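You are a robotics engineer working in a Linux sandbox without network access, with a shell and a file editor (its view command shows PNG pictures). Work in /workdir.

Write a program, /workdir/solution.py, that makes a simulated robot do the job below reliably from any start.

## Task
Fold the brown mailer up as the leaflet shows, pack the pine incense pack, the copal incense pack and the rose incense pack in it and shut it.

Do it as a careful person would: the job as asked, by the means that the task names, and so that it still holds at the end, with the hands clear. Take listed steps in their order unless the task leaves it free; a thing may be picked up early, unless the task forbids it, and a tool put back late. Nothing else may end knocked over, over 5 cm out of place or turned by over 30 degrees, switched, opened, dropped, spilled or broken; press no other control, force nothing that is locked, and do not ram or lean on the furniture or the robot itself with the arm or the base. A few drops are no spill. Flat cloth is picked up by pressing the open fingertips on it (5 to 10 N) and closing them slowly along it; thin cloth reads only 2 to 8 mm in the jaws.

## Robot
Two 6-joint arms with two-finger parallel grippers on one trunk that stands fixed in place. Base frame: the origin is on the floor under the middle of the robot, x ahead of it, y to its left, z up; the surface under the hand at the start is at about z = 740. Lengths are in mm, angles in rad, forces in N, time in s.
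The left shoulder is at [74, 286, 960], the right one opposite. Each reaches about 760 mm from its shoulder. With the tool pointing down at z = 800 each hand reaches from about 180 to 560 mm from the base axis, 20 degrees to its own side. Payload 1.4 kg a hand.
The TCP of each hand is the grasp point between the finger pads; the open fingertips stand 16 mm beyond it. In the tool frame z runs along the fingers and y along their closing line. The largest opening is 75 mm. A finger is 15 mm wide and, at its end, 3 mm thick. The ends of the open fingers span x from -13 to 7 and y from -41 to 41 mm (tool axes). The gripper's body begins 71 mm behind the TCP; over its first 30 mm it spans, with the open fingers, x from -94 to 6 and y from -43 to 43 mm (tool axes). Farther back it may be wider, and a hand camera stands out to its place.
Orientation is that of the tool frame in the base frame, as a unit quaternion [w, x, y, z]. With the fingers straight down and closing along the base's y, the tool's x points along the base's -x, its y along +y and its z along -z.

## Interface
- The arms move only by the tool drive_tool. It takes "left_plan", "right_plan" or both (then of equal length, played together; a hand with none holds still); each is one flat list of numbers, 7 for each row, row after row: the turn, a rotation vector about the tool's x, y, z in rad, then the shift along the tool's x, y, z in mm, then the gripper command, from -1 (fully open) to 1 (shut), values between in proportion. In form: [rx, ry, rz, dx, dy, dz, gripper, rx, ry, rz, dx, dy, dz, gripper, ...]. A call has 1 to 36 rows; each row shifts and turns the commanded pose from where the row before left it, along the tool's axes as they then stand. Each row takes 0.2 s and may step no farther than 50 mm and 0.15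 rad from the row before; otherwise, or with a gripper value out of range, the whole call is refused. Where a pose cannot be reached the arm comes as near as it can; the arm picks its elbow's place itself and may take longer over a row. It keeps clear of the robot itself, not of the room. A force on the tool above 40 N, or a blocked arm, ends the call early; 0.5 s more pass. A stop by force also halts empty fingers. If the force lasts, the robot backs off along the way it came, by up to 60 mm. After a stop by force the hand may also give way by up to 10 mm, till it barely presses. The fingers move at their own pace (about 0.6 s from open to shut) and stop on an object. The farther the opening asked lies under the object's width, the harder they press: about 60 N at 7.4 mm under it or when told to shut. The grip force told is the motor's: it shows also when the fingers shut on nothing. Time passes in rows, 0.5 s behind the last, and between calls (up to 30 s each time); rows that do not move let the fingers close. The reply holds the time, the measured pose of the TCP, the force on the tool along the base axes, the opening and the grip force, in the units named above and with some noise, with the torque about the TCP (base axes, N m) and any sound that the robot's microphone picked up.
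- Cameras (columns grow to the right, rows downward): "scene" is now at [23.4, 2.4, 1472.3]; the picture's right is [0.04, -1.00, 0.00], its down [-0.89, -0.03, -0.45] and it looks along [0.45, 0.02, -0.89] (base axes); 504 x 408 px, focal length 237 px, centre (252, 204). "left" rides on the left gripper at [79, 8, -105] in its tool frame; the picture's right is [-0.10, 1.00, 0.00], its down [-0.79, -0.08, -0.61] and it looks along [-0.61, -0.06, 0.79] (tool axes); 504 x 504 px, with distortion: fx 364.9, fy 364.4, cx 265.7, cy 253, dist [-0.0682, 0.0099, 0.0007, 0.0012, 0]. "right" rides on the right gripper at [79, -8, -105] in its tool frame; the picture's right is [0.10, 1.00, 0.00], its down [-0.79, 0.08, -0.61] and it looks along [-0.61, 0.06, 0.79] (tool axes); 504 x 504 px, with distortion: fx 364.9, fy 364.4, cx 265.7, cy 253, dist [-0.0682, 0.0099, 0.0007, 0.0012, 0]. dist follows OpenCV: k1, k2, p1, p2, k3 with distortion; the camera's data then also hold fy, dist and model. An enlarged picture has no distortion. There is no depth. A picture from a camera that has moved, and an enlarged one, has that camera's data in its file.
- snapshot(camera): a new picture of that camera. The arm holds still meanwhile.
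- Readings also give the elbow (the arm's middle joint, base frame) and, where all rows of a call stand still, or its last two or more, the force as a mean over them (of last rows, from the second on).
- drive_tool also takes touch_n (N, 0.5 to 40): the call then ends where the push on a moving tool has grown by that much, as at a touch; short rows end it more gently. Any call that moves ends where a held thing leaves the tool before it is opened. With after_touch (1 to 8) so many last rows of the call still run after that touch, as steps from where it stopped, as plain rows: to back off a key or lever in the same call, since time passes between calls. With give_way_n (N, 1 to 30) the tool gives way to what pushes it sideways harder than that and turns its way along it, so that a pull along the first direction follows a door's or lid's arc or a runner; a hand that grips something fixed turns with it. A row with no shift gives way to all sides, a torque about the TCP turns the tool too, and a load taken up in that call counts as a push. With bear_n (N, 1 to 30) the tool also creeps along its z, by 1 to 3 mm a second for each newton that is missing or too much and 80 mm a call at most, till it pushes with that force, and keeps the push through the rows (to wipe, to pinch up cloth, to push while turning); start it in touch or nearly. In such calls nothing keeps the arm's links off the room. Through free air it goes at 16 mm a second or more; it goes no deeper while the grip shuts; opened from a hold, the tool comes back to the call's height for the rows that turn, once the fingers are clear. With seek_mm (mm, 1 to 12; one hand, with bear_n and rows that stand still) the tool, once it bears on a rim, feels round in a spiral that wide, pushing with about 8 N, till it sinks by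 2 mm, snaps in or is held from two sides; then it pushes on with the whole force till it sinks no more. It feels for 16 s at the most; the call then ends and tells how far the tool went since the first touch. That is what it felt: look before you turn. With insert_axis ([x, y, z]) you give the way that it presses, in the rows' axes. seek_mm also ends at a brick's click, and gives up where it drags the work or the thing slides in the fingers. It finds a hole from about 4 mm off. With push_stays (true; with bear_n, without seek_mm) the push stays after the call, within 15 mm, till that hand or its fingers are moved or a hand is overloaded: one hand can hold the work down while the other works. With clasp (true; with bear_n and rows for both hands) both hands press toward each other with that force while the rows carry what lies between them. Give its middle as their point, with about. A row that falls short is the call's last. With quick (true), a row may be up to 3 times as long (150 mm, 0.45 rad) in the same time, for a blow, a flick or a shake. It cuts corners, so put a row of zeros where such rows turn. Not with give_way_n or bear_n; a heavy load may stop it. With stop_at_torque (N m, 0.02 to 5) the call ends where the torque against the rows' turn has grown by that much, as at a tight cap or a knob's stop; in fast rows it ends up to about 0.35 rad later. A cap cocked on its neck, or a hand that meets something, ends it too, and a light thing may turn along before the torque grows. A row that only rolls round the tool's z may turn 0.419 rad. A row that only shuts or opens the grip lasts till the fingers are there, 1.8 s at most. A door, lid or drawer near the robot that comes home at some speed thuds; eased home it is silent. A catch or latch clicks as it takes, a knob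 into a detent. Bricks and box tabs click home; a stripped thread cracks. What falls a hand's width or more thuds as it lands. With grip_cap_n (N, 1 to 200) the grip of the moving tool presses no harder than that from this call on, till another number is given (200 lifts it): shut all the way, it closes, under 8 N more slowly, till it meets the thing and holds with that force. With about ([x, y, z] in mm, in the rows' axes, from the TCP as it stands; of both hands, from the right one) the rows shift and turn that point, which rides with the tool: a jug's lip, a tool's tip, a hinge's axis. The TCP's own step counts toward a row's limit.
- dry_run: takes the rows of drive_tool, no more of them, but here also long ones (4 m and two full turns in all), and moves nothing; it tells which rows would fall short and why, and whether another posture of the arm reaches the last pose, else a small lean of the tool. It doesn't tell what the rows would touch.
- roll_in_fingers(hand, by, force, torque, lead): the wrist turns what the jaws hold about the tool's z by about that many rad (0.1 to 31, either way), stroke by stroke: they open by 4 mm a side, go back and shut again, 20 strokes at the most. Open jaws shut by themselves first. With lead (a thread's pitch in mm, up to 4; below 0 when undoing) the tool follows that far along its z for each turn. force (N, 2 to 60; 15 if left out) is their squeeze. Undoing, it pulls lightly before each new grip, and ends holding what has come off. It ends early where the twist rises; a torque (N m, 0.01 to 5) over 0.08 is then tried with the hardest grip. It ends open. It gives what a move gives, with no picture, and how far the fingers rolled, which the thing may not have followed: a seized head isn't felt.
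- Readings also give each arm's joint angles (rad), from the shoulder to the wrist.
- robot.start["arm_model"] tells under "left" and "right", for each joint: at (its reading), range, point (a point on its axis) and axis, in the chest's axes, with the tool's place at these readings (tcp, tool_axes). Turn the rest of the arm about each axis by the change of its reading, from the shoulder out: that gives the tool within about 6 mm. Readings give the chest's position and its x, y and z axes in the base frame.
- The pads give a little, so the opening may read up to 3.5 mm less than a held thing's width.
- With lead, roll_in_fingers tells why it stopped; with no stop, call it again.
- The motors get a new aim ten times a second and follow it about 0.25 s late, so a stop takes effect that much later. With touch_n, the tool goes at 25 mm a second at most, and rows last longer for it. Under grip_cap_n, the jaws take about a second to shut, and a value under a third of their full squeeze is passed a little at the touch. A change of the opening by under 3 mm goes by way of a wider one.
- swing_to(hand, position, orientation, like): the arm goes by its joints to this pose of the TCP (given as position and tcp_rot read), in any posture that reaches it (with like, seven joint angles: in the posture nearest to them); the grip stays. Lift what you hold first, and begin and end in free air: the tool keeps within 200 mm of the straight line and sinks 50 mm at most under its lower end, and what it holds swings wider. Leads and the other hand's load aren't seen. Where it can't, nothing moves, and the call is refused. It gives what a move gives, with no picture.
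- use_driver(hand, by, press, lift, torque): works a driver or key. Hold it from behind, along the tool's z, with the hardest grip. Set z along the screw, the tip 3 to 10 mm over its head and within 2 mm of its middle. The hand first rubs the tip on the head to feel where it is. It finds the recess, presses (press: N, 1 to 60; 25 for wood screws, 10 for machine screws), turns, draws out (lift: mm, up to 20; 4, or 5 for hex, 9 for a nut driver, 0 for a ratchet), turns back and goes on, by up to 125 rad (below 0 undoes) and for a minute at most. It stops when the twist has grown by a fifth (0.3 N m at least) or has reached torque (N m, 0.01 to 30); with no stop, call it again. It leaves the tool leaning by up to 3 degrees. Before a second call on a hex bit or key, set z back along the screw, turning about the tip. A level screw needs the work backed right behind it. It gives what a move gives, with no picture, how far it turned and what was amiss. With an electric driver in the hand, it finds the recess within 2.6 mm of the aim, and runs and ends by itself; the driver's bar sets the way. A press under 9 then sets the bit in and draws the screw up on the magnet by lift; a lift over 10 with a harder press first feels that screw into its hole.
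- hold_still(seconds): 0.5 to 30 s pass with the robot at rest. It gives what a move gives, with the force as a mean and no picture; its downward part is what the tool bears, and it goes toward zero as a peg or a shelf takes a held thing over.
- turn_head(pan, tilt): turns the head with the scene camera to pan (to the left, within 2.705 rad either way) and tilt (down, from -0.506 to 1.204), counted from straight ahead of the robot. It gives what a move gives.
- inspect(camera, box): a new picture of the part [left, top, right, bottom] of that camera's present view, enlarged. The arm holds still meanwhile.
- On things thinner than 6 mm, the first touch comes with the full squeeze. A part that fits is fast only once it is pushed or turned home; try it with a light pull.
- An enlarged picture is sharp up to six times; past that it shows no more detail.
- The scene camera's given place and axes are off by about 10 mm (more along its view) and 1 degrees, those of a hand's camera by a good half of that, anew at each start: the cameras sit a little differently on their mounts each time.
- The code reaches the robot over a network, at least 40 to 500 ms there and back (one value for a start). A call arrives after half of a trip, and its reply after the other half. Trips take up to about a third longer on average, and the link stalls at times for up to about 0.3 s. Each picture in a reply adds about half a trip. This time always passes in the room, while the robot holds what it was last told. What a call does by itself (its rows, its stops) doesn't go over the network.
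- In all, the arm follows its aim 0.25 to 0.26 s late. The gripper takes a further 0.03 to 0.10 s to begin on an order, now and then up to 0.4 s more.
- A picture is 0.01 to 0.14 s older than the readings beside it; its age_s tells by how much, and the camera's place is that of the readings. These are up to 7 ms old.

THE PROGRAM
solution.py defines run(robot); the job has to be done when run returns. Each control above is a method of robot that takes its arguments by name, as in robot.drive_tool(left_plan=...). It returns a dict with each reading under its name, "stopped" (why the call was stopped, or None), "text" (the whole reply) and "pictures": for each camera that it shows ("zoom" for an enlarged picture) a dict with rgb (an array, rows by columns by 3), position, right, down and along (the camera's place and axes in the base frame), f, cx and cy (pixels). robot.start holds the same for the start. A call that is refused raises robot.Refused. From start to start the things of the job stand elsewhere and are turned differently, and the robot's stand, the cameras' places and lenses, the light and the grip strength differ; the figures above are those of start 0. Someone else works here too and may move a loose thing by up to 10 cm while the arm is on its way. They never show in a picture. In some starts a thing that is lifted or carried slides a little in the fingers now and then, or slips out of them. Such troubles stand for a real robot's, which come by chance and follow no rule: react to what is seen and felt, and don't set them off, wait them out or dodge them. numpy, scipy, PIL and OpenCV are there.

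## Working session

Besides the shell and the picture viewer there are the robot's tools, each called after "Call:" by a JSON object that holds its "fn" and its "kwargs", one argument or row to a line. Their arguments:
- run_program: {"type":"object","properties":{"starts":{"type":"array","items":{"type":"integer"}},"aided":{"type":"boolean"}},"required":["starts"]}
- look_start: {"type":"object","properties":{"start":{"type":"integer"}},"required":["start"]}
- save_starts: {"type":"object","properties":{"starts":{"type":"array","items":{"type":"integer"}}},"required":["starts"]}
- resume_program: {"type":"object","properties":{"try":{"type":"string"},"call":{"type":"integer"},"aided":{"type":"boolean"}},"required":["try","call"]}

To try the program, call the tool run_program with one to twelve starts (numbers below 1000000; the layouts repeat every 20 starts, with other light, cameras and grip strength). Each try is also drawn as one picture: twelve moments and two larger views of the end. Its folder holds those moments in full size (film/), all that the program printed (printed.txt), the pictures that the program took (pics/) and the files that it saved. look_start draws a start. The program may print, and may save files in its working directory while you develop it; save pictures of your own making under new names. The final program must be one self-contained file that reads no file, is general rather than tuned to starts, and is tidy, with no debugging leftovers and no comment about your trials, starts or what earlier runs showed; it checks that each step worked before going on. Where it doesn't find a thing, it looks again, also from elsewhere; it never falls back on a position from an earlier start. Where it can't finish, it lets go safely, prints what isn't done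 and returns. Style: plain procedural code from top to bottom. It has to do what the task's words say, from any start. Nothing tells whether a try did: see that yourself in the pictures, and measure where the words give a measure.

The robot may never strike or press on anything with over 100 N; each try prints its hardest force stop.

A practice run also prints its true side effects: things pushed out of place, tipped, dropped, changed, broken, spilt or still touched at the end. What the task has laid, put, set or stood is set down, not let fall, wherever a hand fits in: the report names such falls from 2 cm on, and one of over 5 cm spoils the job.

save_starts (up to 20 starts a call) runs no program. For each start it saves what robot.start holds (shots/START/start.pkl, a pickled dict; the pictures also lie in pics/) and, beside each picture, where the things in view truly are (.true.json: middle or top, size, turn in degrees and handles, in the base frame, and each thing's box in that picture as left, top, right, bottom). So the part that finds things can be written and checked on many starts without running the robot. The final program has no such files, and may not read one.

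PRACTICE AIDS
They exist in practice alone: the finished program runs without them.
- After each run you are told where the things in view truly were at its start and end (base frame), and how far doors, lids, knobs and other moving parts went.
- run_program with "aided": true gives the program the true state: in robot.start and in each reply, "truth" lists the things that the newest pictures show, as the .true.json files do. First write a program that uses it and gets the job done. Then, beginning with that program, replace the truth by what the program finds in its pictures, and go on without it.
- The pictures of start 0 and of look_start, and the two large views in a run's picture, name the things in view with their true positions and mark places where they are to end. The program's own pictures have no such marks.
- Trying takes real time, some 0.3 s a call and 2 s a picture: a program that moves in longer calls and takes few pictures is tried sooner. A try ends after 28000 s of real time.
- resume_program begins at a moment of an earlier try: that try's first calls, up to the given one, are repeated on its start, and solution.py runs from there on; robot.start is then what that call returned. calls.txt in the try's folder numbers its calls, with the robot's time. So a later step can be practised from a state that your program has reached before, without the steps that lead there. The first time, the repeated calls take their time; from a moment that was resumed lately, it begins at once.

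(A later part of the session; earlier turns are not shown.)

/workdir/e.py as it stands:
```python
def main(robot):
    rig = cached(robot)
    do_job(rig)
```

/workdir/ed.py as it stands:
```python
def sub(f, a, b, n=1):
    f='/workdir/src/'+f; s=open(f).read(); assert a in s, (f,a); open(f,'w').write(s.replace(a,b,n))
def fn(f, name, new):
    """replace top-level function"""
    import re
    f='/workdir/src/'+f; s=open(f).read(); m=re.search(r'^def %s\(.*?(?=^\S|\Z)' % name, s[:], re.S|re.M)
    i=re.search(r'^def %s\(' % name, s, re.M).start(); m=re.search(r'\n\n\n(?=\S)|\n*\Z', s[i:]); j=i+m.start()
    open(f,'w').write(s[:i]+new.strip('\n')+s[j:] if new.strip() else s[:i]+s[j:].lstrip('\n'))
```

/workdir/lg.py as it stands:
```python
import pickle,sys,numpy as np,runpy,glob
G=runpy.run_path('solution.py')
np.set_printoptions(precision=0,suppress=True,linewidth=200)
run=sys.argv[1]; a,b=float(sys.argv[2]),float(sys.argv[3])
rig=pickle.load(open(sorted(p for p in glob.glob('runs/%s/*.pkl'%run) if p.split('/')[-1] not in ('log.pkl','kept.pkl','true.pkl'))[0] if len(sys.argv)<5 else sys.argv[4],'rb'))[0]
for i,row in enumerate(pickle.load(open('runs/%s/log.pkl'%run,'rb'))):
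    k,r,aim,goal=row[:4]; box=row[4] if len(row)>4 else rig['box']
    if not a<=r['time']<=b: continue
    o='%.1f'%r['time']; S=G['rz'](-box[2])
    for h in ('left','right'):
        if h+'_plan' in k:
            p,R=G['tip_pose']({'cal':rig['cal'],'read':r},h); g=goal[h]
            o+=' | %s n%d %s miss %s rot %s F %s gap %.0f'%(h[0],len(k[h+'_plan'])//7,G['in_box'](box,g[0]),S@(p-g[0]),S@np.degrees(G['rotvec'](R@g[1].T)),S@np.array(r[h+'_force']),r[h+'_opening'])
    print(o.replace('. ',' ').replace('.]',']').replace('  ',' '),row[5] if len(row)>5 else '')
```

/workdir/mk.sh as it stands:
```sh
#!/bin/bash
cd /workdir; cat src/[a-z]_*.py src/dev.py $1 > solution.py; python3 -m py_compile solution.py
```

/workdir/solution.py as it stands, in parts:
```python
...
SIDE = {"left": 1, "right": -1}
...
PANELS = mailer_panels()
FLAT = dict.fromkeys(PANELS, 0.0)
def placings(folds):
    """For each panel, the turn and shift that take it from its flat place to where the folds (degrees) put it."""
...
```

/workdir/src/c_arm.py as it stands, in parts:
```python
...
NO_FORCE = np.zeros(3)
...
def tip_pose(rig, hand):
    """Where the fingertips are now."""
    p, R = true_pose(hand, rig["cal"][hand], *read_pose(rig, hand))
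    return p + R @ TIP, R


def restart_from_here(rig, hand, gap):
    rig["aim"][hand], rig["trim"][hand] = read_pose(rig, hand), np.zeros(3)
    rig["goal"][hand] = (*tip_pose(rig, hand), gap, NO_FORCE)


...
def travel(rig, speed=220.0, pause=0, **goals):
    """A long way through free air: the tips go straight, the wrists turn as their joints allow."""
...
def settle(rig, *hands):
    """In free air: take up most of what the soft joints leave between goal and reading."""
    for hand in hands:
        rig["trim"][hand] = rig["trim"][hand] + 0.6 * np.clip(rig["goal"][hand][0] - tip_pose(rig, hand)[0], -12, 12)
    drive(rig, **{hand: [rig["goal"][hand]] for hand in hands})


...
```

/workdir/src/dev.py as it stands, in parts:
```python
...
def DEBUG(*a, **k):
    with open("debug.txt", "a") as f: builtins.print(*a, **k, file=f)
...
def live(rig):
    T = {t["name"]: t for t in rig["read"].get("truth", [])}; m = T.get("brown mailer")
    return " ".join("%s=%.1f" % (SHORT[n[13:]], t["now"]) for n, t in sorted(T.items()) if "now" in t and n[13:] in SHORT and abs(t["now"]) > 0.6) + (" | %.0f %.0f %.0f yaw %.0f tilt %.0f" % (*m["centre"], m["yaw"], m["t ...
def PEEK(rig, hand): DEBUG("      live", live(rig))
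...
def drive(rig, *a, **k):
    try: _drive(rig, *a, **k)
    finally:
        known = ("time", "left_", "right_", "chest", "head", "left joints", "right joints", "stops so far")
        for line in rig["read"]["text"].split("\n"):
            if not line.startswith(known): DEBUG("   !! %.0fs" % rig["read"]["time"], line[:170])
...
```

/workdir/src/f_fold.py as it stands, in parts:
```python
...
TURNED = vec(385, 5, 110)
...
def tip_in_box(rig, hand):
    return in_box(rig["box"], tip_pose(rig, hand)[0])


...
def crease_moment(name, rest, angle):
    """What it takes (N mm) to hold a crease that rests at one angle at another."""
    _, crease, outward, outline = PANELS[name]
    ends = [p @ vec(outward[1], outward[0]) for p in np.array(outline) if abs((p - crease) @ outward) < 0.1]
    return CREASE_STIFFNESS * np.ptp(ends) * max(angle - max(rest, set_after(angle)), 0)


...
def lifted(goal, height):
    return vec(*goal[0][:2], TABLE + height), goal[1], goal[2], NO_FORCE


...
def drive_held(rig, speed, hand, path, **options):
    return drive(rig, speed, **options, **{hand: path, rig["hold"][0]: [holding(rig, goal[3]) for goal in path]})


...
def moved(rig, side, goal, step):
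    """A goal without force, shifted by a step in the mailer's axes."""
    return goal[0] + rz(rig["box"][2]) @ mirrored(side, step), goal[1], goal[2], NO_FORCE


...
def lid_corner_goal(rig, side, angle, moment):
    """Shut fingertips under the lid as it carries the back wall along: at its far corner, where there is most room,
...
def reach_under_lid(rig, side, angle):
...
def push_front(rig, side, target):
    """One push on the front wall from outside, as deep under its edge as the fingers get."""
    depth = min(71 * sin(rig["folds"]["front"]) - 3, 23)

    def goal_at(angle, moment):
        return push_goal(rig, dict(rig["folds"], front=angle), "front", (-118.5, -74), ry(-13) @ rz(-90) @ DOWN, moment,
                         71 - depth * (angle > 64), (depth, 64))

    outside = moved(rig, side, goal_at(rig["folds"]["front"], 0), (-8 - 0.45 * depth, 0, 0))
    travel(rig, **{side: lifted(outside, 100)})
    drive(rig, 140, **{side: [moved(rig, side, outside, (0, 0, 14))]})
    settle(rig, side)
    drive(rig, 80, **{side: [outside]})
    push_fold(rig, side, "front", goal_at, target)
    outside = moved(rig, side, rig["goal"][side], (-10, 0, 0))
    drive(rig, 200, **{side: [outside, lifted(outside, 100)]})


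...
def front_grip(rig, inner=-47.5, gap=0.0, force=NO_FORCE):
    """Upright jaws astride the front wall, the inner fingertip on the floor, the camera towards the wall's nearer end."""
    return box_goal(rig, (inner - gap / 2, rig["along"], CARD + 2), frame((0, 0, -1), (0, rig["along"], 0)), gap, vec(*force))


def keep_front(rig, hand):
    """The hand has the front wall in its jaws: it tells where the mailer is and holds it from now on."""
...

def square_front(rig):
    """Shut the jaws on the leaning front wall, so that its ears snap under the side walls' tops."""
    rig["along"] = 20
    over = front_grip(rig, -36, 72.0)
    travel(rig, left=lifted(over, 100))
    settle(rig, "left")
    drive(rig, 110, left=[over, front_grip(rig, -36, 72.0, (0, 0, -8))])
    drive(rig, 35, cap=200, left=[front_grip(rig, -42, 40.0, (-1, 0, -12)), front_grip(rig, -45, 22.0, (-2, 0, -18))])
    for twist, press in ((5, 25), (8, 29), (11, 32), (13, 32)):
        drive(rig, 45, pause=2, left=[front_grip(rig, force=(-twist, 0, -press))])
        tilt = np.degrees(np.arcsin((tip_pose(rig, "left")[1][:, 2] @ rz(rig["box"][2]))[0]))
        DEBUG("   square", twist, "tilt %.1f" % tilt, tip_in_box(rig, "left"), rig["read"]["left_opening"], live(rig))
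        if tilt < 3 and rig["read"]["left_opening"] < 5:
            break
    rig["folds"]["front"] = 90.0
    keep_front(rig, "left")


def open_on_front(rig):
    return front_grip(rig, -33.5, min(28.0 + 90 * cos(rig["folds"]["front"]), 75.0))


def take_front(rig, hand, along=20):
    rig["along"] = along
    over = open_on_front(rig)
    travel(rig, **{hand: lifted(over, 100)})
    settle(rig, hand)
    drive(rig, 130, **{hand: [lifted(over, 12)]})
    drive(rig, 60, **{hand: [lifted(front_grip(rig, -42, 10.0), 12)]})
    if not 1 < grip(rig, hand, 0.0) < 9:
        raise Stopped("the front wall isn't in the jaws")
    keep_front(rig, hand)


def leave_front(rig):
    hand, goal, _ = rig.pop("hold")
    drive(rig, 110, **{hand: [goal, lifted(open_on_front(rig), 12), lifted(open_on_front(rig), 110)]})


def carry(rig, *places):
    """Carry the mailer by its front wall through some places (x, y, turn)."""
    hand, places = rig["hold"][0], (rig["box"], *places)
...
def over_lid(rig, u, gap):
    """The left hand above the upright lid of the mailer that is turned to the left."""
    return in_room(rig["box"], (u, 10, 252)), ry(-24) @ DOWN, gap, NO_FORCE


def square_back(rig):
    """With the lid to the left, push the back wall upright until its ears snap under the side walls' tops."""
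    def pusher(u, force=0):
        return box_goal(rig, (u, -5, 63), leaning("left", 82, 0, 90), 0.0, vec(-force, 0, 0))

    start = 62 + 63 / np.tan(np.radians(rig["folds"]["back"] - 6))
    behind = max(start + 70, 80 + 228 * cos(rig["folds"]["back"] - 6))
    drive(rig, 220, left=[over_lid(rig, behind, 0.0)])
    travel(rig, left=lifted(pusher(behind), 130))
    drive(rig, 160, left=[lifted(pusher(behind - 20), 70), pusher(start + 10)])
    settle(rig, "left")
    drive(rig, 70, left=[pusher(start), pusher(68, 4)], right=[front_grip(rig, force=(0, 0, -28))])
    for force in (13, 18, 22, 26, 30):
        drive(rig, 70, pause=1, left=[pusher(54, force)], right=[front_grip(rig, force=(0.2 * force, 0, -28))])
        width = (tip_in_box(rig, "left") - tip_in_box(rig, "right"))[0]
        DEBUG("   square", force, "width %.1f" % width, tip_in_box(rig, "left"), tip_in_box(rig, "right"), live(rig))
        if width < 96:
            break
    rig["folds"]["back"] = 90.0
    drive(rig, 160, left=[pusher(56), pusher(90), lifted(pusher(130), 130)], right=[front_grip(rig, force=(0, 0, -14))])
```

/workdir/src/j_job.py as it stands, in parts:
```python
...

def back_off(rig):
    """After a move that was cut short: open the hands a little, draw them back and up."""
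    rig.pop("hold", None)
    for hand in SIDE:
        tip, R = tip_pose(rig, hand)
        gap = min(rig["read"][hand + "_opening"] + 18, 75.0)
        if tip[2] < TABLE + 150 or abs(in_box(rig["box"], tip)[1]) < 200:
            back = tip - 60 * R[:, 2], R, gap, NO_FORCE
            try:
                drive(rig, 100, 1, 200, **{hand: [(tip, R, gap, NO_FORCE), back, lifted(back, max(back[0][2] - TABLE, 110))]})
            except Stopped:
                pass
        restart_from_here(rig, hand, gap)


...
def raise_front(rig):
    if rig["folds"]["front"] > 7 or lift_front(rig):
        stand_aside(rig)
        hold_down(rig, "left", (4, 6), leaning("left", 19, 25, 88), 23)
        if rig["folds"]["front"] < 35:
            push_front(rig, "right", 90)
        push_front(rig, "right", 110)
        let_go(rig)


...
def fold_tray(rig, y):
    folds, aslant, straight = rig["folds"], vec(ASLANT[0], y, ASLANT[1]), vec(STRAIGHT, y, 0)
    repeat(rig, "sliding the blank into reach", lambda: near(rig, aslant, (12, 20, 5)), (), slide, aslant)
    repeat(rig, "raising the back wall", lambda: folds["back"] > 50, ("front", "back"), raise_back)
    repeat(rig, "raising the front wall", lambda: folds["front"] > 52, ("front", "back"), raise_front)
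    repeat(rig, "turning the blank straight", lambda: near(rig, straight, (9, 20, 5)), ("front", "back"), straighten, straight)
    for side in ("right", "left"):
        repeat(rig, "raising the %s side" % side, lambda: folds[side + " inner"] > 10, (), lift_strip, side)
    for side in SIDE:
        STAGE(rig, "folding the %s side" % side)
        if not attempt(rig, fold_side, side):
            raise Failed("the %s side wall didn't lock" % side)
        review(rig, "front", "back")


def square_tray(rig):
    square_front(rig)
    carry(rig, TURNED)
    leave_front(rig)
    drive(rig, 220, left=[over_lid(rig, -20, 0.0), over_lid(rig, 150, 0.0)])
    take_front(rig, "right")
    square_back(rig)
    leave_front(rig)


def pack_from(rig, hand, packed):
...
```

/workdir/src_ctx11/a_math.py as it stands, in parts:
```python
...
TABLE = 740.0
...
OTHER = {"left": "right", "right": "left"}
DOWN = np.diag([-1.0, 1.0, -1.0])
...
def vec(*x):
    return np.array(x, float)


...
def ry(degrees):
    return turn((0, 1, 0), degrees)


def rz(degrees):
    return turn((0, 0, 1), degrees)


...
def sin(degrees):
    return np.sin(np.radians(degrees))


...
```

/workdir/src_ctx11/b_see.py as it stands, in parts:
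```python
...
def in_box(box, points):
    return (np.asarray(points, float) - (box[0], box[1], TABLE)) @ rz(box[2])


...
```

```bash
cd /workdir && cat > cog.py <<'E'
import numpy as np, runpy
G=runpy.run_path('solution.py'); globals().update({k:v for k,v in G.items() if k[:2]!='__'})
def cog(folds):
    M=0;C=np.zeros(3)
    for n,(R,t) in placings(folds).items():
        O=np.array(PANELS[n][3],float); x,y=O.T; x1,y1=np.roll(O,-1,0).T; c=x*y1-x1*y; A=c.sum()/2
        p=np.array([((x+x1)*c).sum()/6/A,((y+y1)*c).sum()/6/A,1.5]); M+=abs(A); C+=abs(A)*(R@p+t)
    return C/M
sides={s+' '+n:90. for s in SIDE for n in ('outer','top','inner','front ear','back ear')}
for tag,f in (('flat F12',dict(front=12)),('F50',dict(front=50)),('F57',dict(front=57)),('F88',dict(front=88)),('F110',dict(front=110)),('tray F49',dict(front=49,**sides)),('tray F86',dict(front=86,**sides))):
    print(tag,[ (b,round(cog(dict(FLAT,back=b,lid=-2,**f))[0],1)) for b in (0,20,30,35,40,45,50,55,60)])
E
python3 cog.py
```

```text
flat F12 [(0, np.float64(56.8)), (20, np.float64(54.1)), (30, np.float64(50.7)), (35, np.float64(48.5)), (40, np.float64(46.0)), (45, np.float64(43.2)), (50, np.float64(40.2)), (55, np.float64(36.9)), (60, np.float64(33.4))]
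F50 [(0, np.float64(58.7)), (20, np.float64(56.0)), (30, np.float64(52.6)), (35, np.float64(50.4)), (40, np.float64(47.9)), (45, np.float64(45.1)), (50, np.float64(42.1)), (55, np.float64(38.8)), (60, np.float64(35.3))]
F57 [(0, np.float64(59.2)), (20, np.float64(56.6)), (30, np.float64(53.1)), (35, np.float64(50.9)), (40, np.float64(48.4)), (45, np.float64(45.7)), (50, np.float64(42.6)), (55, np.float64(39.3)), (60, np.float64(35.8))]
F88 [(0, np.float64(62.1)), (20, np.float64(59.4)), (30, np.float64(56.0)), (35, np.float64(53.8)), (40, np.float64(51.3)), (45, np.float64(48.5)), (50, np.float64(45.5)), (55, np.float64(42.2)), (60, np.float64(38.7))]
F110 [(0, np.float64(64.2)), (20, np.float64(61.5)), (30, np.float64(58.1)), (35, np.float64(55.9)), (40, np.float64(53.4)), (45, np.float64(50.6)), (50, np.float64(47.6)), (55, np.float64(44.3)), (60, np.float64(40.8))]
tray F49 [(0, np.float64(59.2)), (20, np.float64(56.3)), (30, np.float64(52.7)), (35, np.float64(50.5)), (40, np.float64(47.9)), (45, np.float64(45.1)), (50, np.float64(42.0)), (55, np.float64(38.6)), (60, np.float64(35.1))]
tray F86 [(0, np.float64(62.7)), (20, np.float64(59.8)), (30, np.float64(56.2)), (35, np.float64(54.0)), (40, np.float64(51.4)), (45, np.float64(48.6)), (50, np.float64(45.5)), (55, np.float64(42.1)), (60, np.float64(38.6))]
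```

```bash
cd /workdir && cat > p1.py <<'E'
from ed import *
sub('src/f_fold.py','''ry(-13) @ rz(-90) @ DOWN, moment,
                         71 - depth * (angle > 64), (depth, 64))''','''ry(-13) @ rz(-90) @ DOWN, moment / 2,
                         71 - depth * (angle > 64), (depth, 64))''')
sub('src/f_fold.py','''    depth = min(71 * sin(rig["folds"]["front"]) - 3, 23)''','''    depth = min(71 * sin(rig["folds"]["front"]) - 3, 26)''')
fn('src/f_fold.py','square_front','''def square_front(rig):
    """Shut the right jaws on the leaning front wall, so that its ears snap under the side walls' tops."""
    rig["along"] = -20
    over = front_grip(rig, -36, 72.0)
    travel(rig, right=lifted(over, 100))
    settle(rig, "right")
    drive(rig, 110, right=[over, front_grip(rig, -36, 72.0, (0, 0, -8))])
    drive(rig, 35, cap=200, right=[front_grip(rig, -42, 40.0, (-1, 0, -12)), front_grip(rig, -45, 22.0, (-2, 0, -18))])
    for twist, press in ((5, 25), (8, 29), (11, 32), (13, 32)):
        drive(rig, 45, pause=2, right=[front_grip(rig, force=(-twist, 0, -press))])
        tilt = np.degrees(np.arcsin((tip_pose(rig, "right")[1][:, 2] @ rz(rig["box"][2]))[0]))
        DEBUG("   square", twist, "tilt %.1f" % tilt, tip_in_box(rig, "right"), rig["read"]["right_opening"], live(rig))
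        if tilt < 3 and rig["read"]["right_opening"] < 5:
            break
    rig["folds"]["front"] = 90.0
    keep_front(rig, "right")


def prop_lid(rig):
    """Push the lid up as far as the back wall goes easily; its ears keep it there, and the tray no longer tips backwards."""
    rest = rig["folds"]["back"]
    reach_under_lid(rig, "left", rest - 5)
    drive_held(rig, 90, "left", [lid_corner_goal(rig, "left", angle, crease_moment("back", rest, angle)) for angle in np.linspace(rest, 78, 5)])
    PEEK(rig, 0)
    drive(rig, 200, left=[moved(rig, "left", rig["goal"]["left"], (45, 10, 0)), moved(rig, "left", rig["goal"]["left"], (90, 75, 0))])
    PEEK(rig, 0)
    rig["folds"]["back"] = 72.0
''')
fn('src/j_job.py','square_tray','''def square_tray(rig):
    square_front(rig)
    carry(rig, vec(350, 0, 50))
    prop_lid(rig)
    leave_front(rig)
    take_front(rig, "right")
    carry(rig, TURNED)
    square_back(rig)
    leave_front(rig)
''')
fn('src/j_job.py','back_off','''def back_off(rig):
    """After a move that was cut short: open the hands a little, draw them back and up, the holding one last."""
    holder = rig.pop("hold", ("right",))[0]
    for hand in (OTHER[holder], holder):
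        tip, R = tip_pose(rig, hand)
        gap = min(rig["read"][hand + "_opening"] + 18, 75.0)
        if tip[2] < TABLE + 150 or abs(in_box(rig["box"], tip)[1]) < 200:
            back = tip - 60 * R[:, 2], R, gap, NO_FORCE
            try:
                drive(rig, 100, 1, 200, **{hand: [(tip, R, gap, NO_FORCE), back, lifted(back, max(back[0][2] - TABLE, 110))]})
            except Stopped:
                pass
        restart_from_here(rig, hand, gap)
''')
sub('src/f_fold.py','''    drive(rig, 220, left=[over_lid(rig, behind, 0.0)])
    travel(rig, left=lifted(pusher(behind), 130))''','''    travel(rig, left=lifted(pusher(behind), 130))''')
E
python3 p1.py && cat e.py && ./mk.sh e.py && python3 fake.py 329 -40 49 -40 2>&1 | cut -c1-200 | sed -n '/square/,$p' | head -50
```

```text
Traceback (most recent call last):
  File "/workdir/p1.py", line 2, in <module>
    sub('src/f_fold.py','''ry(-13) @ rz(-90) @ DOWN, moment,
    ~~~^^^^^^^^^^^^^^^^^^^^^^^^^^^^^^^^^^^^^^^^^^^^^^^^^^^^^
  File "/workdir/ed.py", line 2, in sub
    f='/workdir/src/'+f; s=open(f).read(); assert a in s, (f,a); open(f,'w').write(s.replace(a,b,n))
                           ~~~~^^^
FileNotFoundError: [Errno 2] No such file or directory: '/workdir/src/src/f_fold.py'
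```

```bash
cd /workdir && sed -i "s#'src/#'#g" p1.py && python3 p1.py && cat e.py && ./mk.sh e.py && python3 fake.py 329 -40 49 -40 2>&1 | cut -c1-200 | sed -n '/== square/,$p' | head -50
```

```text
def main(robot):
    rig = cached(robot)
    do_job(rig)
== square 269
  ?? carry:1292 square_tray:1828 | rpanel -25 j5/tuck @14/15
  ?? square_back:1311 square_tray:1829 | lreach -4 J4 @3/4
  ?? square_back:1315 square_tray:1829 | lreach -8 J4* @1/2
== pack right 333
== turn back 381
  ?? carry:1292 turn_back:1854 | lpanel -18 cam/lid @10/21
== pack left 408
== flaps 431
  ?? travel:627 press_side:1582 | rpanel 1 rail/tuck @9/13
== wing right 458
  ?? fold_wing:1623 fold_lid_flaps:1865 | rpanel 1 finger45/lid @1/2
  ?? grip:615 fold_wing:1624 | rpanel 3 rail/right wing @0/2
== wing left 487
  ?? travel:627 fold_wing:1619 | lreach -4 J4 @14/15
  ?? fold_wing:1620 fold_lid_flaps:1865 | lreach -4 J4 @0/1
  ?? fold_wing:1623 fold_lid_flaps:1865 | lpanel 1 finger59/tuck @1/2
  ?? grip:615 fold_wing:1624 | lpanel 3 rail/left wing @0/2
  ?? fold_wing:1626 fold_lid_flaps:1865 | lreach -6 J6 @7/8
  ?? let_go:971 fold_lid_flaps:1866 | lreach -6 J6 @0/7
  ?? stand_aside:978 review:1728 | lreach -6 J6 @0/4
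  ?? travel:627 stand_aside:979 | lreach 3 J6 @0/15
== tuck 515
  ?? fold_tuck:1645 fold_lid_flaps:1869 | lreach 5 J4 @5/7; lpanel 3 finger45/left wing @5/7
== lid 538
  ?? lower_lid:1692 do_job:1889 | rpanel -1 finger59/tuck @1/2
  ?? lower_lid:1692 do_job:1889 | lreach -0 J6 @1/2
  ?? lower_lid:1695 do_job:1889 | lreach -0 J6 @0/4; rpanel -2 rail/tuck @2/4
  ?? stand_aside:978 do_job:1890 | lreach -0 J6 @0/5
fake ok, 568 s, 313 calls
```

Call:
{"fn": "run_program", "kwargs": {
  "starts": [7,12,17,2],
  "aided": true
}}

```text
start 7: the program ran to its end; ended at 302 s after 156 calls; force stops 1, the hardest at 40 N; side effects: none; picture: runs/072_start7/film.png
truly, at the start (base frame, mm): brown mailer middle [365.0, 4.0, 741.0], turned -93.0 degrees; pine incense pack middle [396.0, 336.0, 748.0], turned -79.0 degrees; brown mailer inside top [369.0, 4.0, 743.0], turned -93.0 degrees; copal incense pack middle [611.0, -210.0, 748.0], turned -64.0 degrees; rose incense pack middle [531.0, -310.0, 748.0], turned 91.0 degrees; mould wall middle [315.0, -455.0, 763.0], turned -90.0 degrees; mould wall middle [346.0, -455.0, 763.0], turned -90.0 degrees; brown mailer left front ear middle [290.0, 138.0, 741.0], turned to -0.0 degrees (shut 90.0, open 0.0); mould wall middle [377.0, -455.0, 763.0], turned -90.0 degrees; brown mailer front wall middle [282.0, 8.0, 741.0], turned to 0.0 degrees (shut 90.0, open 0.0); mould wall middle [408.0, -455.0, 763.0], turned -90.0 degrees; brown mailer left outer wall middle [372.0, 153.0, 741.0], turned to -0.0 degrees (shut 90.0, open 0.0); brown mailer left wall top middle [374.0, 192.0, 741.0], turned to -0.0 degrees (shut 90.0, open 0.0); rammer middle [446.0, -455.0, 771.0], turned -90.0 degrees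; parts rack middle [420.0, -455.0, 749.0], turned -90.0 degrees; brown mailer left inner wall middle [375.0, 230.0, 741.0], turned to -0.0 degrees (shut 90.0, open 0.0)
truly, at the end (base frame, mm): brown mailer middle [403.0, 26.0, 741.0], turned -88.0 degrees; pine incense pack middle [257.0, 392.0, 748.0], turned -59.0 degrees; brown mailer inside top [407.0, 26.0, 743.0], turned -88.0 degrees; copal incense pack middle [611.0, -210.0, 748.0], turned -64.0 degrees; rose incense pack middle [531.0, -310.0, 748.0], turned 91.0 degrees; mould wall middle [346.0, -455.0, 763.0], turned -90.0 degrees; mould wall middle [315.0, -455.0, 763.0], turned -90.0 degrees; mould wall middle [377.0, -455.0, 763.0], turned -90.0 degrees; mould wall middle [408.0, -455.0, 763.0], turned -90.0 degrees; brown mailer left inner wall middle [395.0, 252.0, 742.0], turned to -0.0 degrees (shut 90.0, open 0.0); rammer middle [446.0, -455.0, 771.0], turned -90.0 degrees; parts rack middle [420.0, -455.0, 749.0], turned -90.0 degrees; brown mailer right inner wall middle [411.0, -200.0, 742.0], turned to -0.1 degrees (shut 90.0, open 0.0); brown mailer left wall top middle [396.0, 214.0, 742.0], turned to -0.0 degrees (shut 90.0, open 0.0); rammer middle [486.0, -455.0, 771.0], turned -90.0 degrees; brown mailer right wall top middle [410.0, -162.0, 742.0], turned to 0.0 degrees (shut 90.0, open 0.0)
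truly, parts that move: brown mailer left front ear turns from 90 (shut) to 0 (open) degrees: -0 at the start, -0 to -0 on the way, 0 at the end; brown mailer front wall turns from 90 (shut) to 0 (open) degrees: 0 at the start, 0 to 106.3 on the way, 51.6 at the end; brown mailer left outer wall turns from 90 (shut) to 0 (open) degrees: -0 at the start, -0 to 0.2 on the way, 0 at the end; brown mailer left wall top turns from 90 (shut) to 0 (open) degrees: -0 at the start, -0 to -0 on the way, -0 at the end; brown mailer left inner wall turns from 90 (shut) to 0 (open) degrees: -0 at the start, -0 to -0 on the way, -0 at the end; brown mailer right inner wall turns from 90 (shut) to 0 (open) degrees: -0 at the start, -0.1 to -0 on the way, -0.1 at the end; brown mailer left back ear turns from 90 (shut) to 0 (open) degrees: 0 at the start, 0 to 0.1 on the way, -0 at the end; brown mailer left lid wing turns from 90 (shut) to 0 (open) degrees: 0 at the start, -0.1 to 0.1 on the way, 0 at the end
EXC Failed("turning the blank straight didn't succeed") [('turning the blank straight', 278.3)] ['do_job:1875', 'fold_tray:1812', 'repeat:1742']

start 12: the program ran to its end; ended at 349 s after 178 calls; force stops 0; side effects: none; picture: runs/072_start12/film.png
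truly, at the start (base frame, mm): brown mailer middle [238.0, -99.0, 741.0], turned -86.0 degrees; pine incense pack middle [351.0, 266.0, 748.0], turned -86.0 degrees; brown mailer inside top [242.0, -99.0, 743.0], turned -86.0 degrees; copal incense pack middle [463.0, -284.0, 748.0], turned -71.0 degrees; rose incense pack middle [450.0, -368.0, 748.0], turned -91.0 degrees; brown mailer left back ear middle [309.0, 38.0, 741.0], turned to 0.0 degrees (shut 90.0, open 0.0); brown mailer left outer wall middle [227.0, 50.0, 741.0], turned to -0.0 degrees (shut 90.0, open 0.0); brown mailer left wall top middle [224.0, 88.0, 741.0], turned to -0.0 degrees (shut 90.0, open 0.0); brown mailer left inner wall middle [221.0, 126.0, 741.0], turned to -0.0 degrees (shut 90.0, open 0.0); brown mailer left lid wing middle [391.0, 41.0, 741.0], turned to 0.0 degrees (shut 90.0, open 0.0); brown mailer back wall middle [321.0, -93.0, 741.0], turned to -0.0 degrees (shut 90.0, open 0.0); brown mailer lid middle [402.0, -87.0, 741.0], turned to -0.0 degrees (shut 90.0, open 0.0); brown mailer front wall middle [155.0, -105.0, 741.0], turned to -0.0 degrees (shut 90.0, open 0.0); brown mailer right inner wall middle [255.0, -324.0, 741.0], turned to -0.0 degrees (shut 90.0, open 0.0); brown mailer right wall top middle [252.0, -286.0, 741.0], turned to -0.0 degrees (shut 90.0, open 0.0); brown mailer right back ear middle [329.0, -223.0, 741.0], turned to 0.0 degrees (shut 90.0, open 0.0)
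truly, at the end (base frame, mm): brown mailer middle [393.0, -41.0, 741.0], turned -90.0 degrees; pine incense pack middle [235.0, 296.0, 748.0], turned -61.0 degrees; brown mailer inside top [397.0, -41.0, 743.0], turned -90.0 degrees; copal incense pack middle [511.0, -308.0, 748.0], turned -59.0 degrees; rose incense pack middle [540.0, -371.0, 748.0], turned -76.0 degrees; brown mailer right inner wall middle [395.0, -267.0, 742.0], turned to -0.0 degrees (shut 90.0, open 0.0); brown mailer right wall top middle [395.0, -229.0, 742.0], turned to -0.0 degrees (shut 90.0, open 0.0); brown mailer left inner wall middle [391.0, 184.0, 742.0], turned to -0.0 degrees (shut 90.0, open 0.0); mould wall middle [327.0, -555.0, 763.0], turned -90.0 degrees; mould wall middle [296.0, -555.0, 763.0], turned -90.0 degrees; mould wall middle [358.0, -555.0, 763.0], turned -90.0 degrees; brown mailer right front ear middle [326.0, -173.0, 768.0], turned to 0.1 degrees (shut 90.0, open 0.0); mould wall middle [265.0, -555.0, 763.0], turned -90.0 degrees; rammer middle [396.0, -555.0, 771.0], turned -90.0 degrees; parts rack middle [370.0, -555.0, 749.0], turned -90.0 degrees; brown mailer right outer wall middle [395.0, -190.0, 742.0], turned to 0.1 degrees (shut 90.0, open 0.0)
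truly, parts that move: brown mailer left back ear turns from 90 (shut) to 0 (open) degrees: 0 at the start, 0 to 0.1 on the way, 0 at the end; brown mailer left outer wall turns from 90 (shut) to 0 (open) degrees: -0 at the start, -0 to 0.2 on the way, 0 at the end; brown mailer left wall top turns from 90 (shut) to 0 (open) degrees: -0 at the start, -0 to -0 on the way, -0 at the end; brown mailer left inner wall turns from 90 (shut) to 0 (open) degrees: -0 at the start, -0 to -0 on the way, -0 at the end; brown mailer left lid wing turns from 90 (shut) to 0 (open) degrees: 0 at the start, 0 to 0 on the way, 0 at the end; brown mailer back wall turns from 90 (shut) to 0 (open) degrees: -0 at the start, -0.4 to 106.4 on the way, 47.2 at the end; brown mailer lid turns from 90 (shut) to 0 (open) degrees: -0 at the start, -4.9 to 5.8 on the way, -0.4 at the end; brown mailer front wall turns from 90 (shut) to 0 (open) degrees: -0 at the start, -0 to 106 on the way, 51.8 at the end
EXC Failed("turning the blank straight didn't succeed") [('turning the blank straight', 319.4)] ['do_job:1875', 'fold_tray:1812', 'repeat:1742']

start 17: the program ran to its end; ended at 381 s after 180 calls; force stops 2, the hardest at 40 N; side effects: none; picture: runs/072_start17/film.png
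truly, at the start (base frame, mm): brown mailer middle [315.0, -191.0, 741.0], turned -76.0 degrees; pine incense pack middle [414.0, 185.0, 748.0], turned -110.0 degrees; brown mailer inside top [318.0, -190.0, 743.0], turned -76.0 degrees; copal incense pack middle [526.0, -356.0, 748.0], turned -90.0 degrees; rose incense pack middle [563.0, -463.0, 748.0], turned 71.0 degrees; brown mailer left inner wall middle [260.0, 28.0, 741.0], turned to -0.0 degrees (shut 90.0, open 0.0); brown mailer left wall top middle [269.0, -9.0, 741.0], turned to -0.0 degrees (shut 90.0, open 0.0); brown mailer left outer wall middle [278.0, -46.0, 741.0], turned to -0.0 degrees (shut 90.0, open 0.0); brown mailer left back ear middle [362.0, -44.0, 741.0], turned to 0.0 degrees (shut 90.0, open 0.0); brown mailer left front ear middle [204.0, -84.0, 741.0], turned to -0.0 degrees (shut 90.0, open 0.0); brown mailer left lid wing middle [442.0, -27.0, 741.0], turned to 0.0 degrees (shut 90.0, open 0.0); brown mailer right front ear middle [267.0, -337.0, 741.0], turned to -0.0 degrees (shut 90.0, open 0.0); brown mailer right outer wall middle [351.0, -335.0, 741.0], turned to -0.0 degrees (shut 90.0, open 0.0); brown mailer right wall top middle [360.0, -373.0, 741.0], turned to -0.0 degrees (shut 90.0, open 0.0); brown mailer right inner wall middle [369.0, -410.0, 741.0], turned to -0.0 degrees (shut 90.0, open 0.0); brown mailer back wall middle [395.0, -171.0, 741.0], turned to -0.0 degrees (shut 90.0, open 0.0)
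truly, at the end (base frame, mm): brown mailer middle [403.0, -57.0, 742.0], turned -88.0 degrees; pine incense pack middle [254.0, 265.0, 748.0], turned -90.0 degrees; brown mailer inside top [407.0, -57.0, 743.0], turned -88.0 degrees; copal incense pack middle [585.0, -367.0, 748.0], turned -59.0 degrees; rose incense pack middle [563.0, -463.0, 748.0], turned 71.0 degrees; brown mailer right inner wall middle [410.0, -283.0, 742.0], turned to -0.1 degrees (shut 90.0, open 0.0); brown mailer right wall top middle [409.0, -245.0, 742.0], turned to 0.1 degrees (shut 90.0, open 0.0); brown mailer right front ear middle [340.0, -190.0, 769.0], turned to 0.1 degrees (shut 90.0, open 0.0); brown mailer left inner wall middle [397.0, 169.0, 742.0], turned to -0.0 degrees (shut 90.0, open 0.0); brown mailer right outer wall middle [408.0, -206.0, 742.0], turned to 0.0 degrees (shut 90.0, open 0.0); brown mailer left wall top middle [398.0, 131.0, 742.0], turned to -0.0 degrees (shut 90.0, open 0.0); brown mailer right back ear middle [478.0, -186.0, 766.0], turned to 0.0 degrees (shut 90.0, open 0.0); blue t-shirt middle [489.0, 490.0, 742.0], its own corners (two of the hem, then the upper outer ends) [[229.0, 672.0, 742.0], [229.0, 308.0, 743.0], [616.0, 215.0, 743.0], [616.0, 765.0, 743.0]], the middle of its top edge [713.0, 490.0, 742.0], 100% lying open; brown mailer right lid wing middle [533.0, -181.0, 826.0], turned to 0.0 degrees (shut 90.0, open 0.0); mould wall middle [346.0, -605.0, 763.0], turned -90.0 degrees; mould wall middle [315.0, -605.0, 763.0], turned -90.0 degrees
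truly, parts that move: brown mailer left inner wall turns from 90 (shut) to 0 (open) degrees: -0 at the start, -0 to -0 on the way, -0 at the end; brown mailer left wall top turns from 90 (shut) to 0 (open) degrees: -0 at the start, -0 to -0 on the way, -0 at the end; brown mailer left outer wall turns from 90 (shut) to 0 (open) degrees: -0 at the start, -0 to 0.2 on the way, 0 at the end; brown mailer left back ear turns from 90 (shut) to 0 (open) degrees: 0 at the start, 0 to 0 on the way, 0 at the end; brown mailer left front ear turns from 90 (shut) to 0 (open) degrees: -0 at the start, -0 to 0.1 on the way, 0.1 at the end; brown mailer left lid wing turns from 90 (shut) to 0 (open) degrees: 0 at the start, 0 to 0 on the way, 0 at the end; brown mailer right front ear turns from 90 (shut) to 0 (open) degrees: -0 at the start, -0.1 to 0.1 on the way, 0.1 at the end; brown mailer right outer wall turns from 90 (shut) to 0 (open) degrees: -0 at the start, -0 to 0.6 on the way, 0 at the end
EXC Failed("turning the blank straight didn't succeed") [('turning the blank straight', 350.4)] ['do_job:1875', 'fold_tray:1812', 'repeat:1742']

start 2: the program ran to its end; ended at 302 s after 151 calls; force stops 0; side effects: none; picture: runs/072_start2/film.png
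truly, at the start (base frame, mm): brown mailer middle [278.0, -76.0, 741.0], turned -118.0 degrees; pine incense pack middle [237.0, 232.0, 748.0], turned -112.0 degrees; brown mailer inside top [282.0, -78.0, 743.0], turned -118.0 degrees; copal incense pack middle [495.0, -312.0, 748.0], turned 92.0 degrees; rose incense pack middle [464.0, -369.0, 748.0], turned -91.0 degrees; brown mailer right lid wing middle [364.0, -265.0, 741.0], turned to 0.0 degrees (shut 90.0, open 0.0); brown mailer right back ear middle [290.0, -230.0, 741.0], turned to 0.0 degrees (shut 90.0, open 0.0); brown mailer left front ear middle [267.0, 77.0, 741.0], turned to -0.0 degrees (shut 90.0, open 0.0); brown mailer left outer wall middle [347.0, 56.0, 741.0], turned to -0.0 degrees (shut 90.0, open 0.0); brown mailer right outer wall middle [210.0, -208.0, 741.0], turned to -0.0 degrees (shut 90.0, open 0.0); brown mailer lid middle [424.0, -152.0, 741.0], turned to -0.0 degrees (shut 90.0, open 0.0); brown mailer front wall middle [205.0, -38.0, 741.0], turned to -0.0 degrees (shut 90.0, open 0.0); brown mailer left wall top middle [365.0, 90.0, 741.0], turned to -0.0 degrees (shut 90.0, open 0.0); brown mailer right inner wall middle [174.0, -276.0, 741.0], turned to -0.0 degrees (shut 90.0, open 0.0); brown mailer back wall middle [352.0, -115.0, 741.0], turned to -0.0 degrees (shut 90.0, open 0.0); brown mailer tuck flap middle [493.0, -188.0, 741.0], turned to -0.0 degrees (shut 90.0, open 0.0)
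truly, at the end (base frame, mm): brown mailer middle [391.0, -5.0, 741.0], turned -89.0 degrees; pine incense pack middle [248.0, 304.0, 748.0], turned -75.0 degrees; brown mailer inside top [395.0, -5.0, 743.0], turned -89.0 degrees; copal incense pack middle [495.0, -312.0, 748.0], turned 92.0 degrees; rose incense pack middle [464.0, -369.0, 748.0], turned -91.0 degrees; brown mailer right inner wall middle [393.0, -231.0, 742.0], turned to -0.0 degrees (shut 90.0, open 0.0); brown mailer left inner wall middle [388.0, 220.0, 742.0], turned to -0.0 degrees (shut 90.0, open 0.0); brown mailer right wall top middle [393.0, -193.0, 742.0], turned to 0.0 degrees (shut 90.0, open 0.0); brown mailer left wall top middle [388.0, 183.0, 742.0], turned to -0.0 degrees (shut 90.0, open 0.0); mould wall middle [327.0, -555.0, 763.0], turned -90.0 degrees; brown mailer right front ear middle [324.0, -137.0, 768.0], turned to 0.1 degrees (shut 90.0, open 0.0); mould wall middle [358.0, -555.0, 763.0], turned -90.0 degrees; mould wall middle [296.0, -555.0, 763.0], turned -90.0 degrees; rammer middle [396.0, -555.0, 771.0], turned -90.0 degrees; brown mailer left front ear middle [321.0, 125.0, 768.0], turned to 0.0 degrees (shut 90.0, open 0.0); brown mailer right outer wall middle [392.0, -154.0, 742.0], turned to 0.0 degrees (shut 90.0, open 0.0)
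truly, parts that move: brown mailer right lid wing turns from 90 (shut) to 0 (open) degrees: 0 at the start, 0 to 0 on the way, 0 at the end; brown mailer right back ear turns from 90 (shut) to 0 (open) degrees: 0 at the start, 0 to 0.1 on the way, 0.1 at the end; brown mailer left front ear turns from 90 (shut) to 0 (open) degrees: -0 at the start, -0 to -0 on the way, 0 at the end; brown mailer left outer wall turns from 90 (shut) to 0 (open) degrees: -0 at the start, -0 to 0.2 on the way, 0 at the end; brown mailer right outer wall turns from 90 (shut) to 0 (open) degrees: -0 at the start, -0 to 0.6 on the way, 0 at the end; brown mailer lid turns from 90 (shut) to 0 (open) degrees: -0 at the start, -4.5 to 5.5 on the way, -0.5 at the end; brown mailer front wall turns from 90 (shut) to 0 (open) degrees: -0 at the start, -0 to 106.7 on the way, 51.9 at the end; brown mailer left wall top turns from 90 (shut) to 0 (open) degrees: -0 at the start, -0 to -0 on the way, -0 at the end
EXC Failed("turning the blank straight didn't succeed") [('turning the blank straight', 274.3)] ['do_job:1875', 'fold_tray:1812', 'repeat:1742']
```

```bash
cd /workdir; for s in 7 12; do sed -n '/raising the front/,$p' runs/072_start$s/debug.txt | cut -c1-200 | head -24; done; python3 lg.py 072_start12 205 245 | cut -c1-200
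```

```text
== raising the front wall 134s call 73
   push front short 8.7 miss [ 8.8 -0.4 -1. ] [-7.4, -4.8, 0.1] [2.6 3.  0. ]
   push front short -7.2 miss [-6.8  0.1 -4.8] [-6.2, -4.4, 1.3] [4.3 5.  0.2]
      live B=51.2 F=92.7 | 340 20 741 yaw -40 tilt 0
   push front short -0.3 miss [-0.6  0.5 -1. ] [-5.4, -5.1, 1.1] [ 3.8  4.4 -2.1]
      live B=51.2 F=106.3 | 340 20 741 yaw -40 tilt 0
   locate [0.  0.1 0. ] {'front': 52, 'back': 52, 'lid': -1} missed 0.001
   true  | 340 20 741 yaw -40 tilt 0 | mine [334.9  17.4  49.1]
== turning the blank straight 169s call 96
   box [338.7  23.4  48.8] 2.6 B=47.8 F=87.3 | 347 25 741 yaw -41 tilt 0
   box [375.8  22.6  -0. ] 2.6 B=48.2 F=87.8 | 381 24 741 yaw -90 tilt 0
   locate [13.7 -0.1  0.9] {'front': 51, 'back': 50, 'lid': -3} missed 0.000
   true  | 395 26 741 yaw -89 tilt 0 | mine [389.5  22.6   0.9]
== turning the blank straight 200s call 108
   box [390.8  27.7   0.9] 2.6 B=46.6 F=87.6 | 397 27 741 yaw -89 tilt 0
   box [383.2  25.8   0.5] 2.6 B=47.2 F=85.1 | 392 24 741 yaw -89 tilt 0
   locate [10.8 -5.5  0.3] {'front': 51, 'back': 50, 'lid': -4} missed 0.000
   true  | 399 23 742 yaw -89 tilt 0 | mine [394.   20.3   0.8]
== turning the blank straight 228s call 120
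   box [398.3  22.9   0.8] 2.6 B=45.6 F=87.0 | 404 25 741 yaw -89 tilt 0
   box [385.6  24.2   0.6] 2.6 B=47.0 F=84.6 | 395 24 741 yaw -89 tilt 0
   locate [10.2 -3.  -0. ] {'front': 51, 'back': 50, 'lid': -4} missed 0.000
   true  | 401 24 741 yaw -89 tilt 0 | mine [395.9  21.2   0.6]
== turning the blank straight 256s call 132
== raising the front wall 171s call 95
   push front short 5.8 miss [ 6.  -1.9 -2. ] [-8.5, -3.7, 3.4] [2.8 2.8 0. ]
   push front short -1.8 miss [-1.5 -1.5 -3.3] [-4.0, -2.4, 0.4] [4.  4.  0.2]
      live B=51.5 F=89.2 | 331 -62 741 yaw -46 tilt 0
   push front short 0.9 miss [ 0.7 -0.4 -1. ] [-6.4, -5.4, 2.7] [ 4.1  4.1 -2.1]
      live B=51.5 F=106.0 | 331 -62 741 yaw -46 tilt 0
   locate [-0.2  0.4 -0. ] {'front': 52, 'back': 53, 'lid': -1} missed 0.001
   true  | 331 -62 741 yaw -46 tilt 0 | mine [331.  -59.9  45. ]
== turning the blank straight 210s call 118
   box [335.2 -56.1  44.7] 2.9 B=48.4 F=87.9 | 336 -58 741 yaw -46 tilt 0
   box [376.  -39.6  -0. ] 2.9 B=48.3 F=88.5 | 376 -42 741 yaw -90 tilt 0
   locate [11.8  0.6  1. ] {'front': 51, 'back': 51, 'lid': -2} missed 0.000
   true  | 388 -42 742 yaw -90 tilt 0 | mine [387.8 -39.    0.9]
== turning the blank straight 240s call 130
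   box [392.8 -34.6   1. ] 2.2 B=45.9 F=88.7 | 393 -39 741 yaw -89 tilt 0
   box [382.5 -36.7   0.8] 2.2 B=47.5 F=86.8 | 385 -43 741 yaw -90 tilt 0
   locate [ 9.1 -2.7  1. ] {'front': 51, 'back': 50, 'lid': -2} missed 0.000
   true  | 392 -43 742 yaw -89 tilt 0 | mine [391.6 -39.5   1.8]
== turning the blank straight 265s call 142
   box [394.  -34.7   2. ] 2.4 B=46.1 F=88.1 | 395 -40 741 yaw -88 tilt 0
   box [380.3 -37.5   0.5] 2.4 B=48.0 F=86.6 | 383 -44 741 yaw -90 tilt 0
   locate [10.8 -4.3  0.5] {'front': 51, 'back': 51, 'lid': -3} missed 0.000
   true  | 391 -45 741 yaw -90 tilt 0 | mine [391.1 -41.9   1. ]
== turning the blank straight 295s call 154
206.9 | l n11 [ 4  6 190] miss [-2 -2 -4] rot [-0 0 -0] F [-1 -4 1] gap 0 B=51.5 F=51.9 | 331 -62 741 yaw -46 tilt 0
209.5 | l n9 [261 263 200] miss [-0 1 -3] rot [ 0 -0 -0] F [-0 -1 -1] gap 0 | r n9 [-220 -218 160] miss [-1 3 1] rot [-0 0 -0] F [-1 5 -1] gap 0  | 331 -62 741 yaw -46 tilt 0
216.1 | r n18 [-71 -35 100] miss [-2 1 1] rot [-0 -0 -1] F [-1 -0 1] gap 75 B=51.5 F=51.9 | 331 -62 741 yaw -46 tilt 0
217.0 | r n1 [-71 -35 100] miss [-1 0 -1] rot [ 0 0 -1] F [ 3 1 -0] gap 75 B=51.5 F=51.9 | 331 -62 741 yaw -46 tilt 0
218.6 | r n4 [-71 -35 12] miss [ 1 -1 1] rot [-0 -0 -0] F [-3 1 3] gap 75 B=51.5 F=51.9 | 331 -62 741 yaw -46 tilt 0
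219.9 | r n3 [-47 -35 12] miss [ 2 -1 2] rot [-0 -1 0] F [-4 -0 3] gap 10 B=48.9 F=79.1 | 338 -57 741 yaw -46 tilt 0
225.8 | r n2 [-47 -35 12] miss [ 5 -1 3] rot [-0 -1 -0] F [-0 -0 3] gap 3 B=48.7 F=87.6 | 336 -58 741 yaw -46 tilt 0
227.3 | r n4 [-47 -35  5] miss [ 5 -0 4] rot [ 0 -1 -0] F [-0 0 16] gap 3 B=48.4 F=87.9 | 336 -58 741 yaw -46 tilt 0
231.3 | r n16 [-18 -9 12] miss [ 0 -1 2] rot [-0 -0 -0] F [-7 1 3] gap 3 B=48.3 F=85.6 | 376 -42 744 yaw -90 tilt 3
232.2 | r n1 [-18 -9 12] miss [ 1 -0 1] rot [-0 -0 -0] F [-1 -0 2] gap 3 B=48.3 F=85.9 | 376 -42 744 yaw -90 tilt 2
233.8 | r n4 [-48 -35  5] miss [0 0 2] rot [-0 -0 -0] F [-2 -2 16] gap 3 B=48.3 F=88.5 | 376 -42 741 yaw -90 tilt 0
236.5 | r n10 [-71 -35 110] miss [-2 -5 -7] rot [-1 0 -0] F [-0 -0 -1] gap 75 B=47.4 F=51.9 | 388 -42 742 yaw -90 tilt 0
239.6 | l n12 [-46 360 160] miss [-0 -2 2] rot [ 0 -0 -0] F [-0 0 2] gap 0 | r n12 [ -46 -320 160] miss [-2 -1 -3] rot [-1 -0 0] F [-6 3 -1] gap 75  | 388 -42 742 yaw -90 tilt 0
```

```bash
cd /workdir && cat > p1.py <<'E'
from ed import *
fn('f_fold.py','leave_front','''def leave_front(rig):
    """The outer finger gives way, so that the wall's spring doesn't shift the mailer."""
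    hand, goal, _ = rig.pop("hold")
    over = open_on_front(rig)
    drive(rig, 80, pause=1, **{hand: [goal, lifted(front_grip(rig, -46, over[2]), 7)]})
    drive(rig, 130, **{hand: [lifted(over, 30), lifted(over, 110)]})
''')
sub('f_fold.py','''    drive(rig, 130, **{hand: [lifted(over, 12)]})
    drive(rig, 60, **{hand: [lifted(front_grip(rig, -42, 10.0), 12)]})''','''    drive(rig, 130, **{hand: [lifted(over, 12)]})
    drive(rig, 45, **{hand: [lifted(over, 5), lifted(front_grip(rig, -42, 10.0), 5)]})''')
sub('j_job.py','push_front(rig, "right", 110)','push_front(rig, "right", 113)')
sub('j_job.py','folds["front"] > 52','folds["front"] > 48')
sub('j_job.py','folds["back"] > 50','folds["back"] > 48')
E
python3 p1.py && ./mk.sh e.py && python3 fake.py 329 -40 49 -40 2>&1 | cut -c1-200 | tail -1
```

```text
fake ok, 574 s, 317 calls
```

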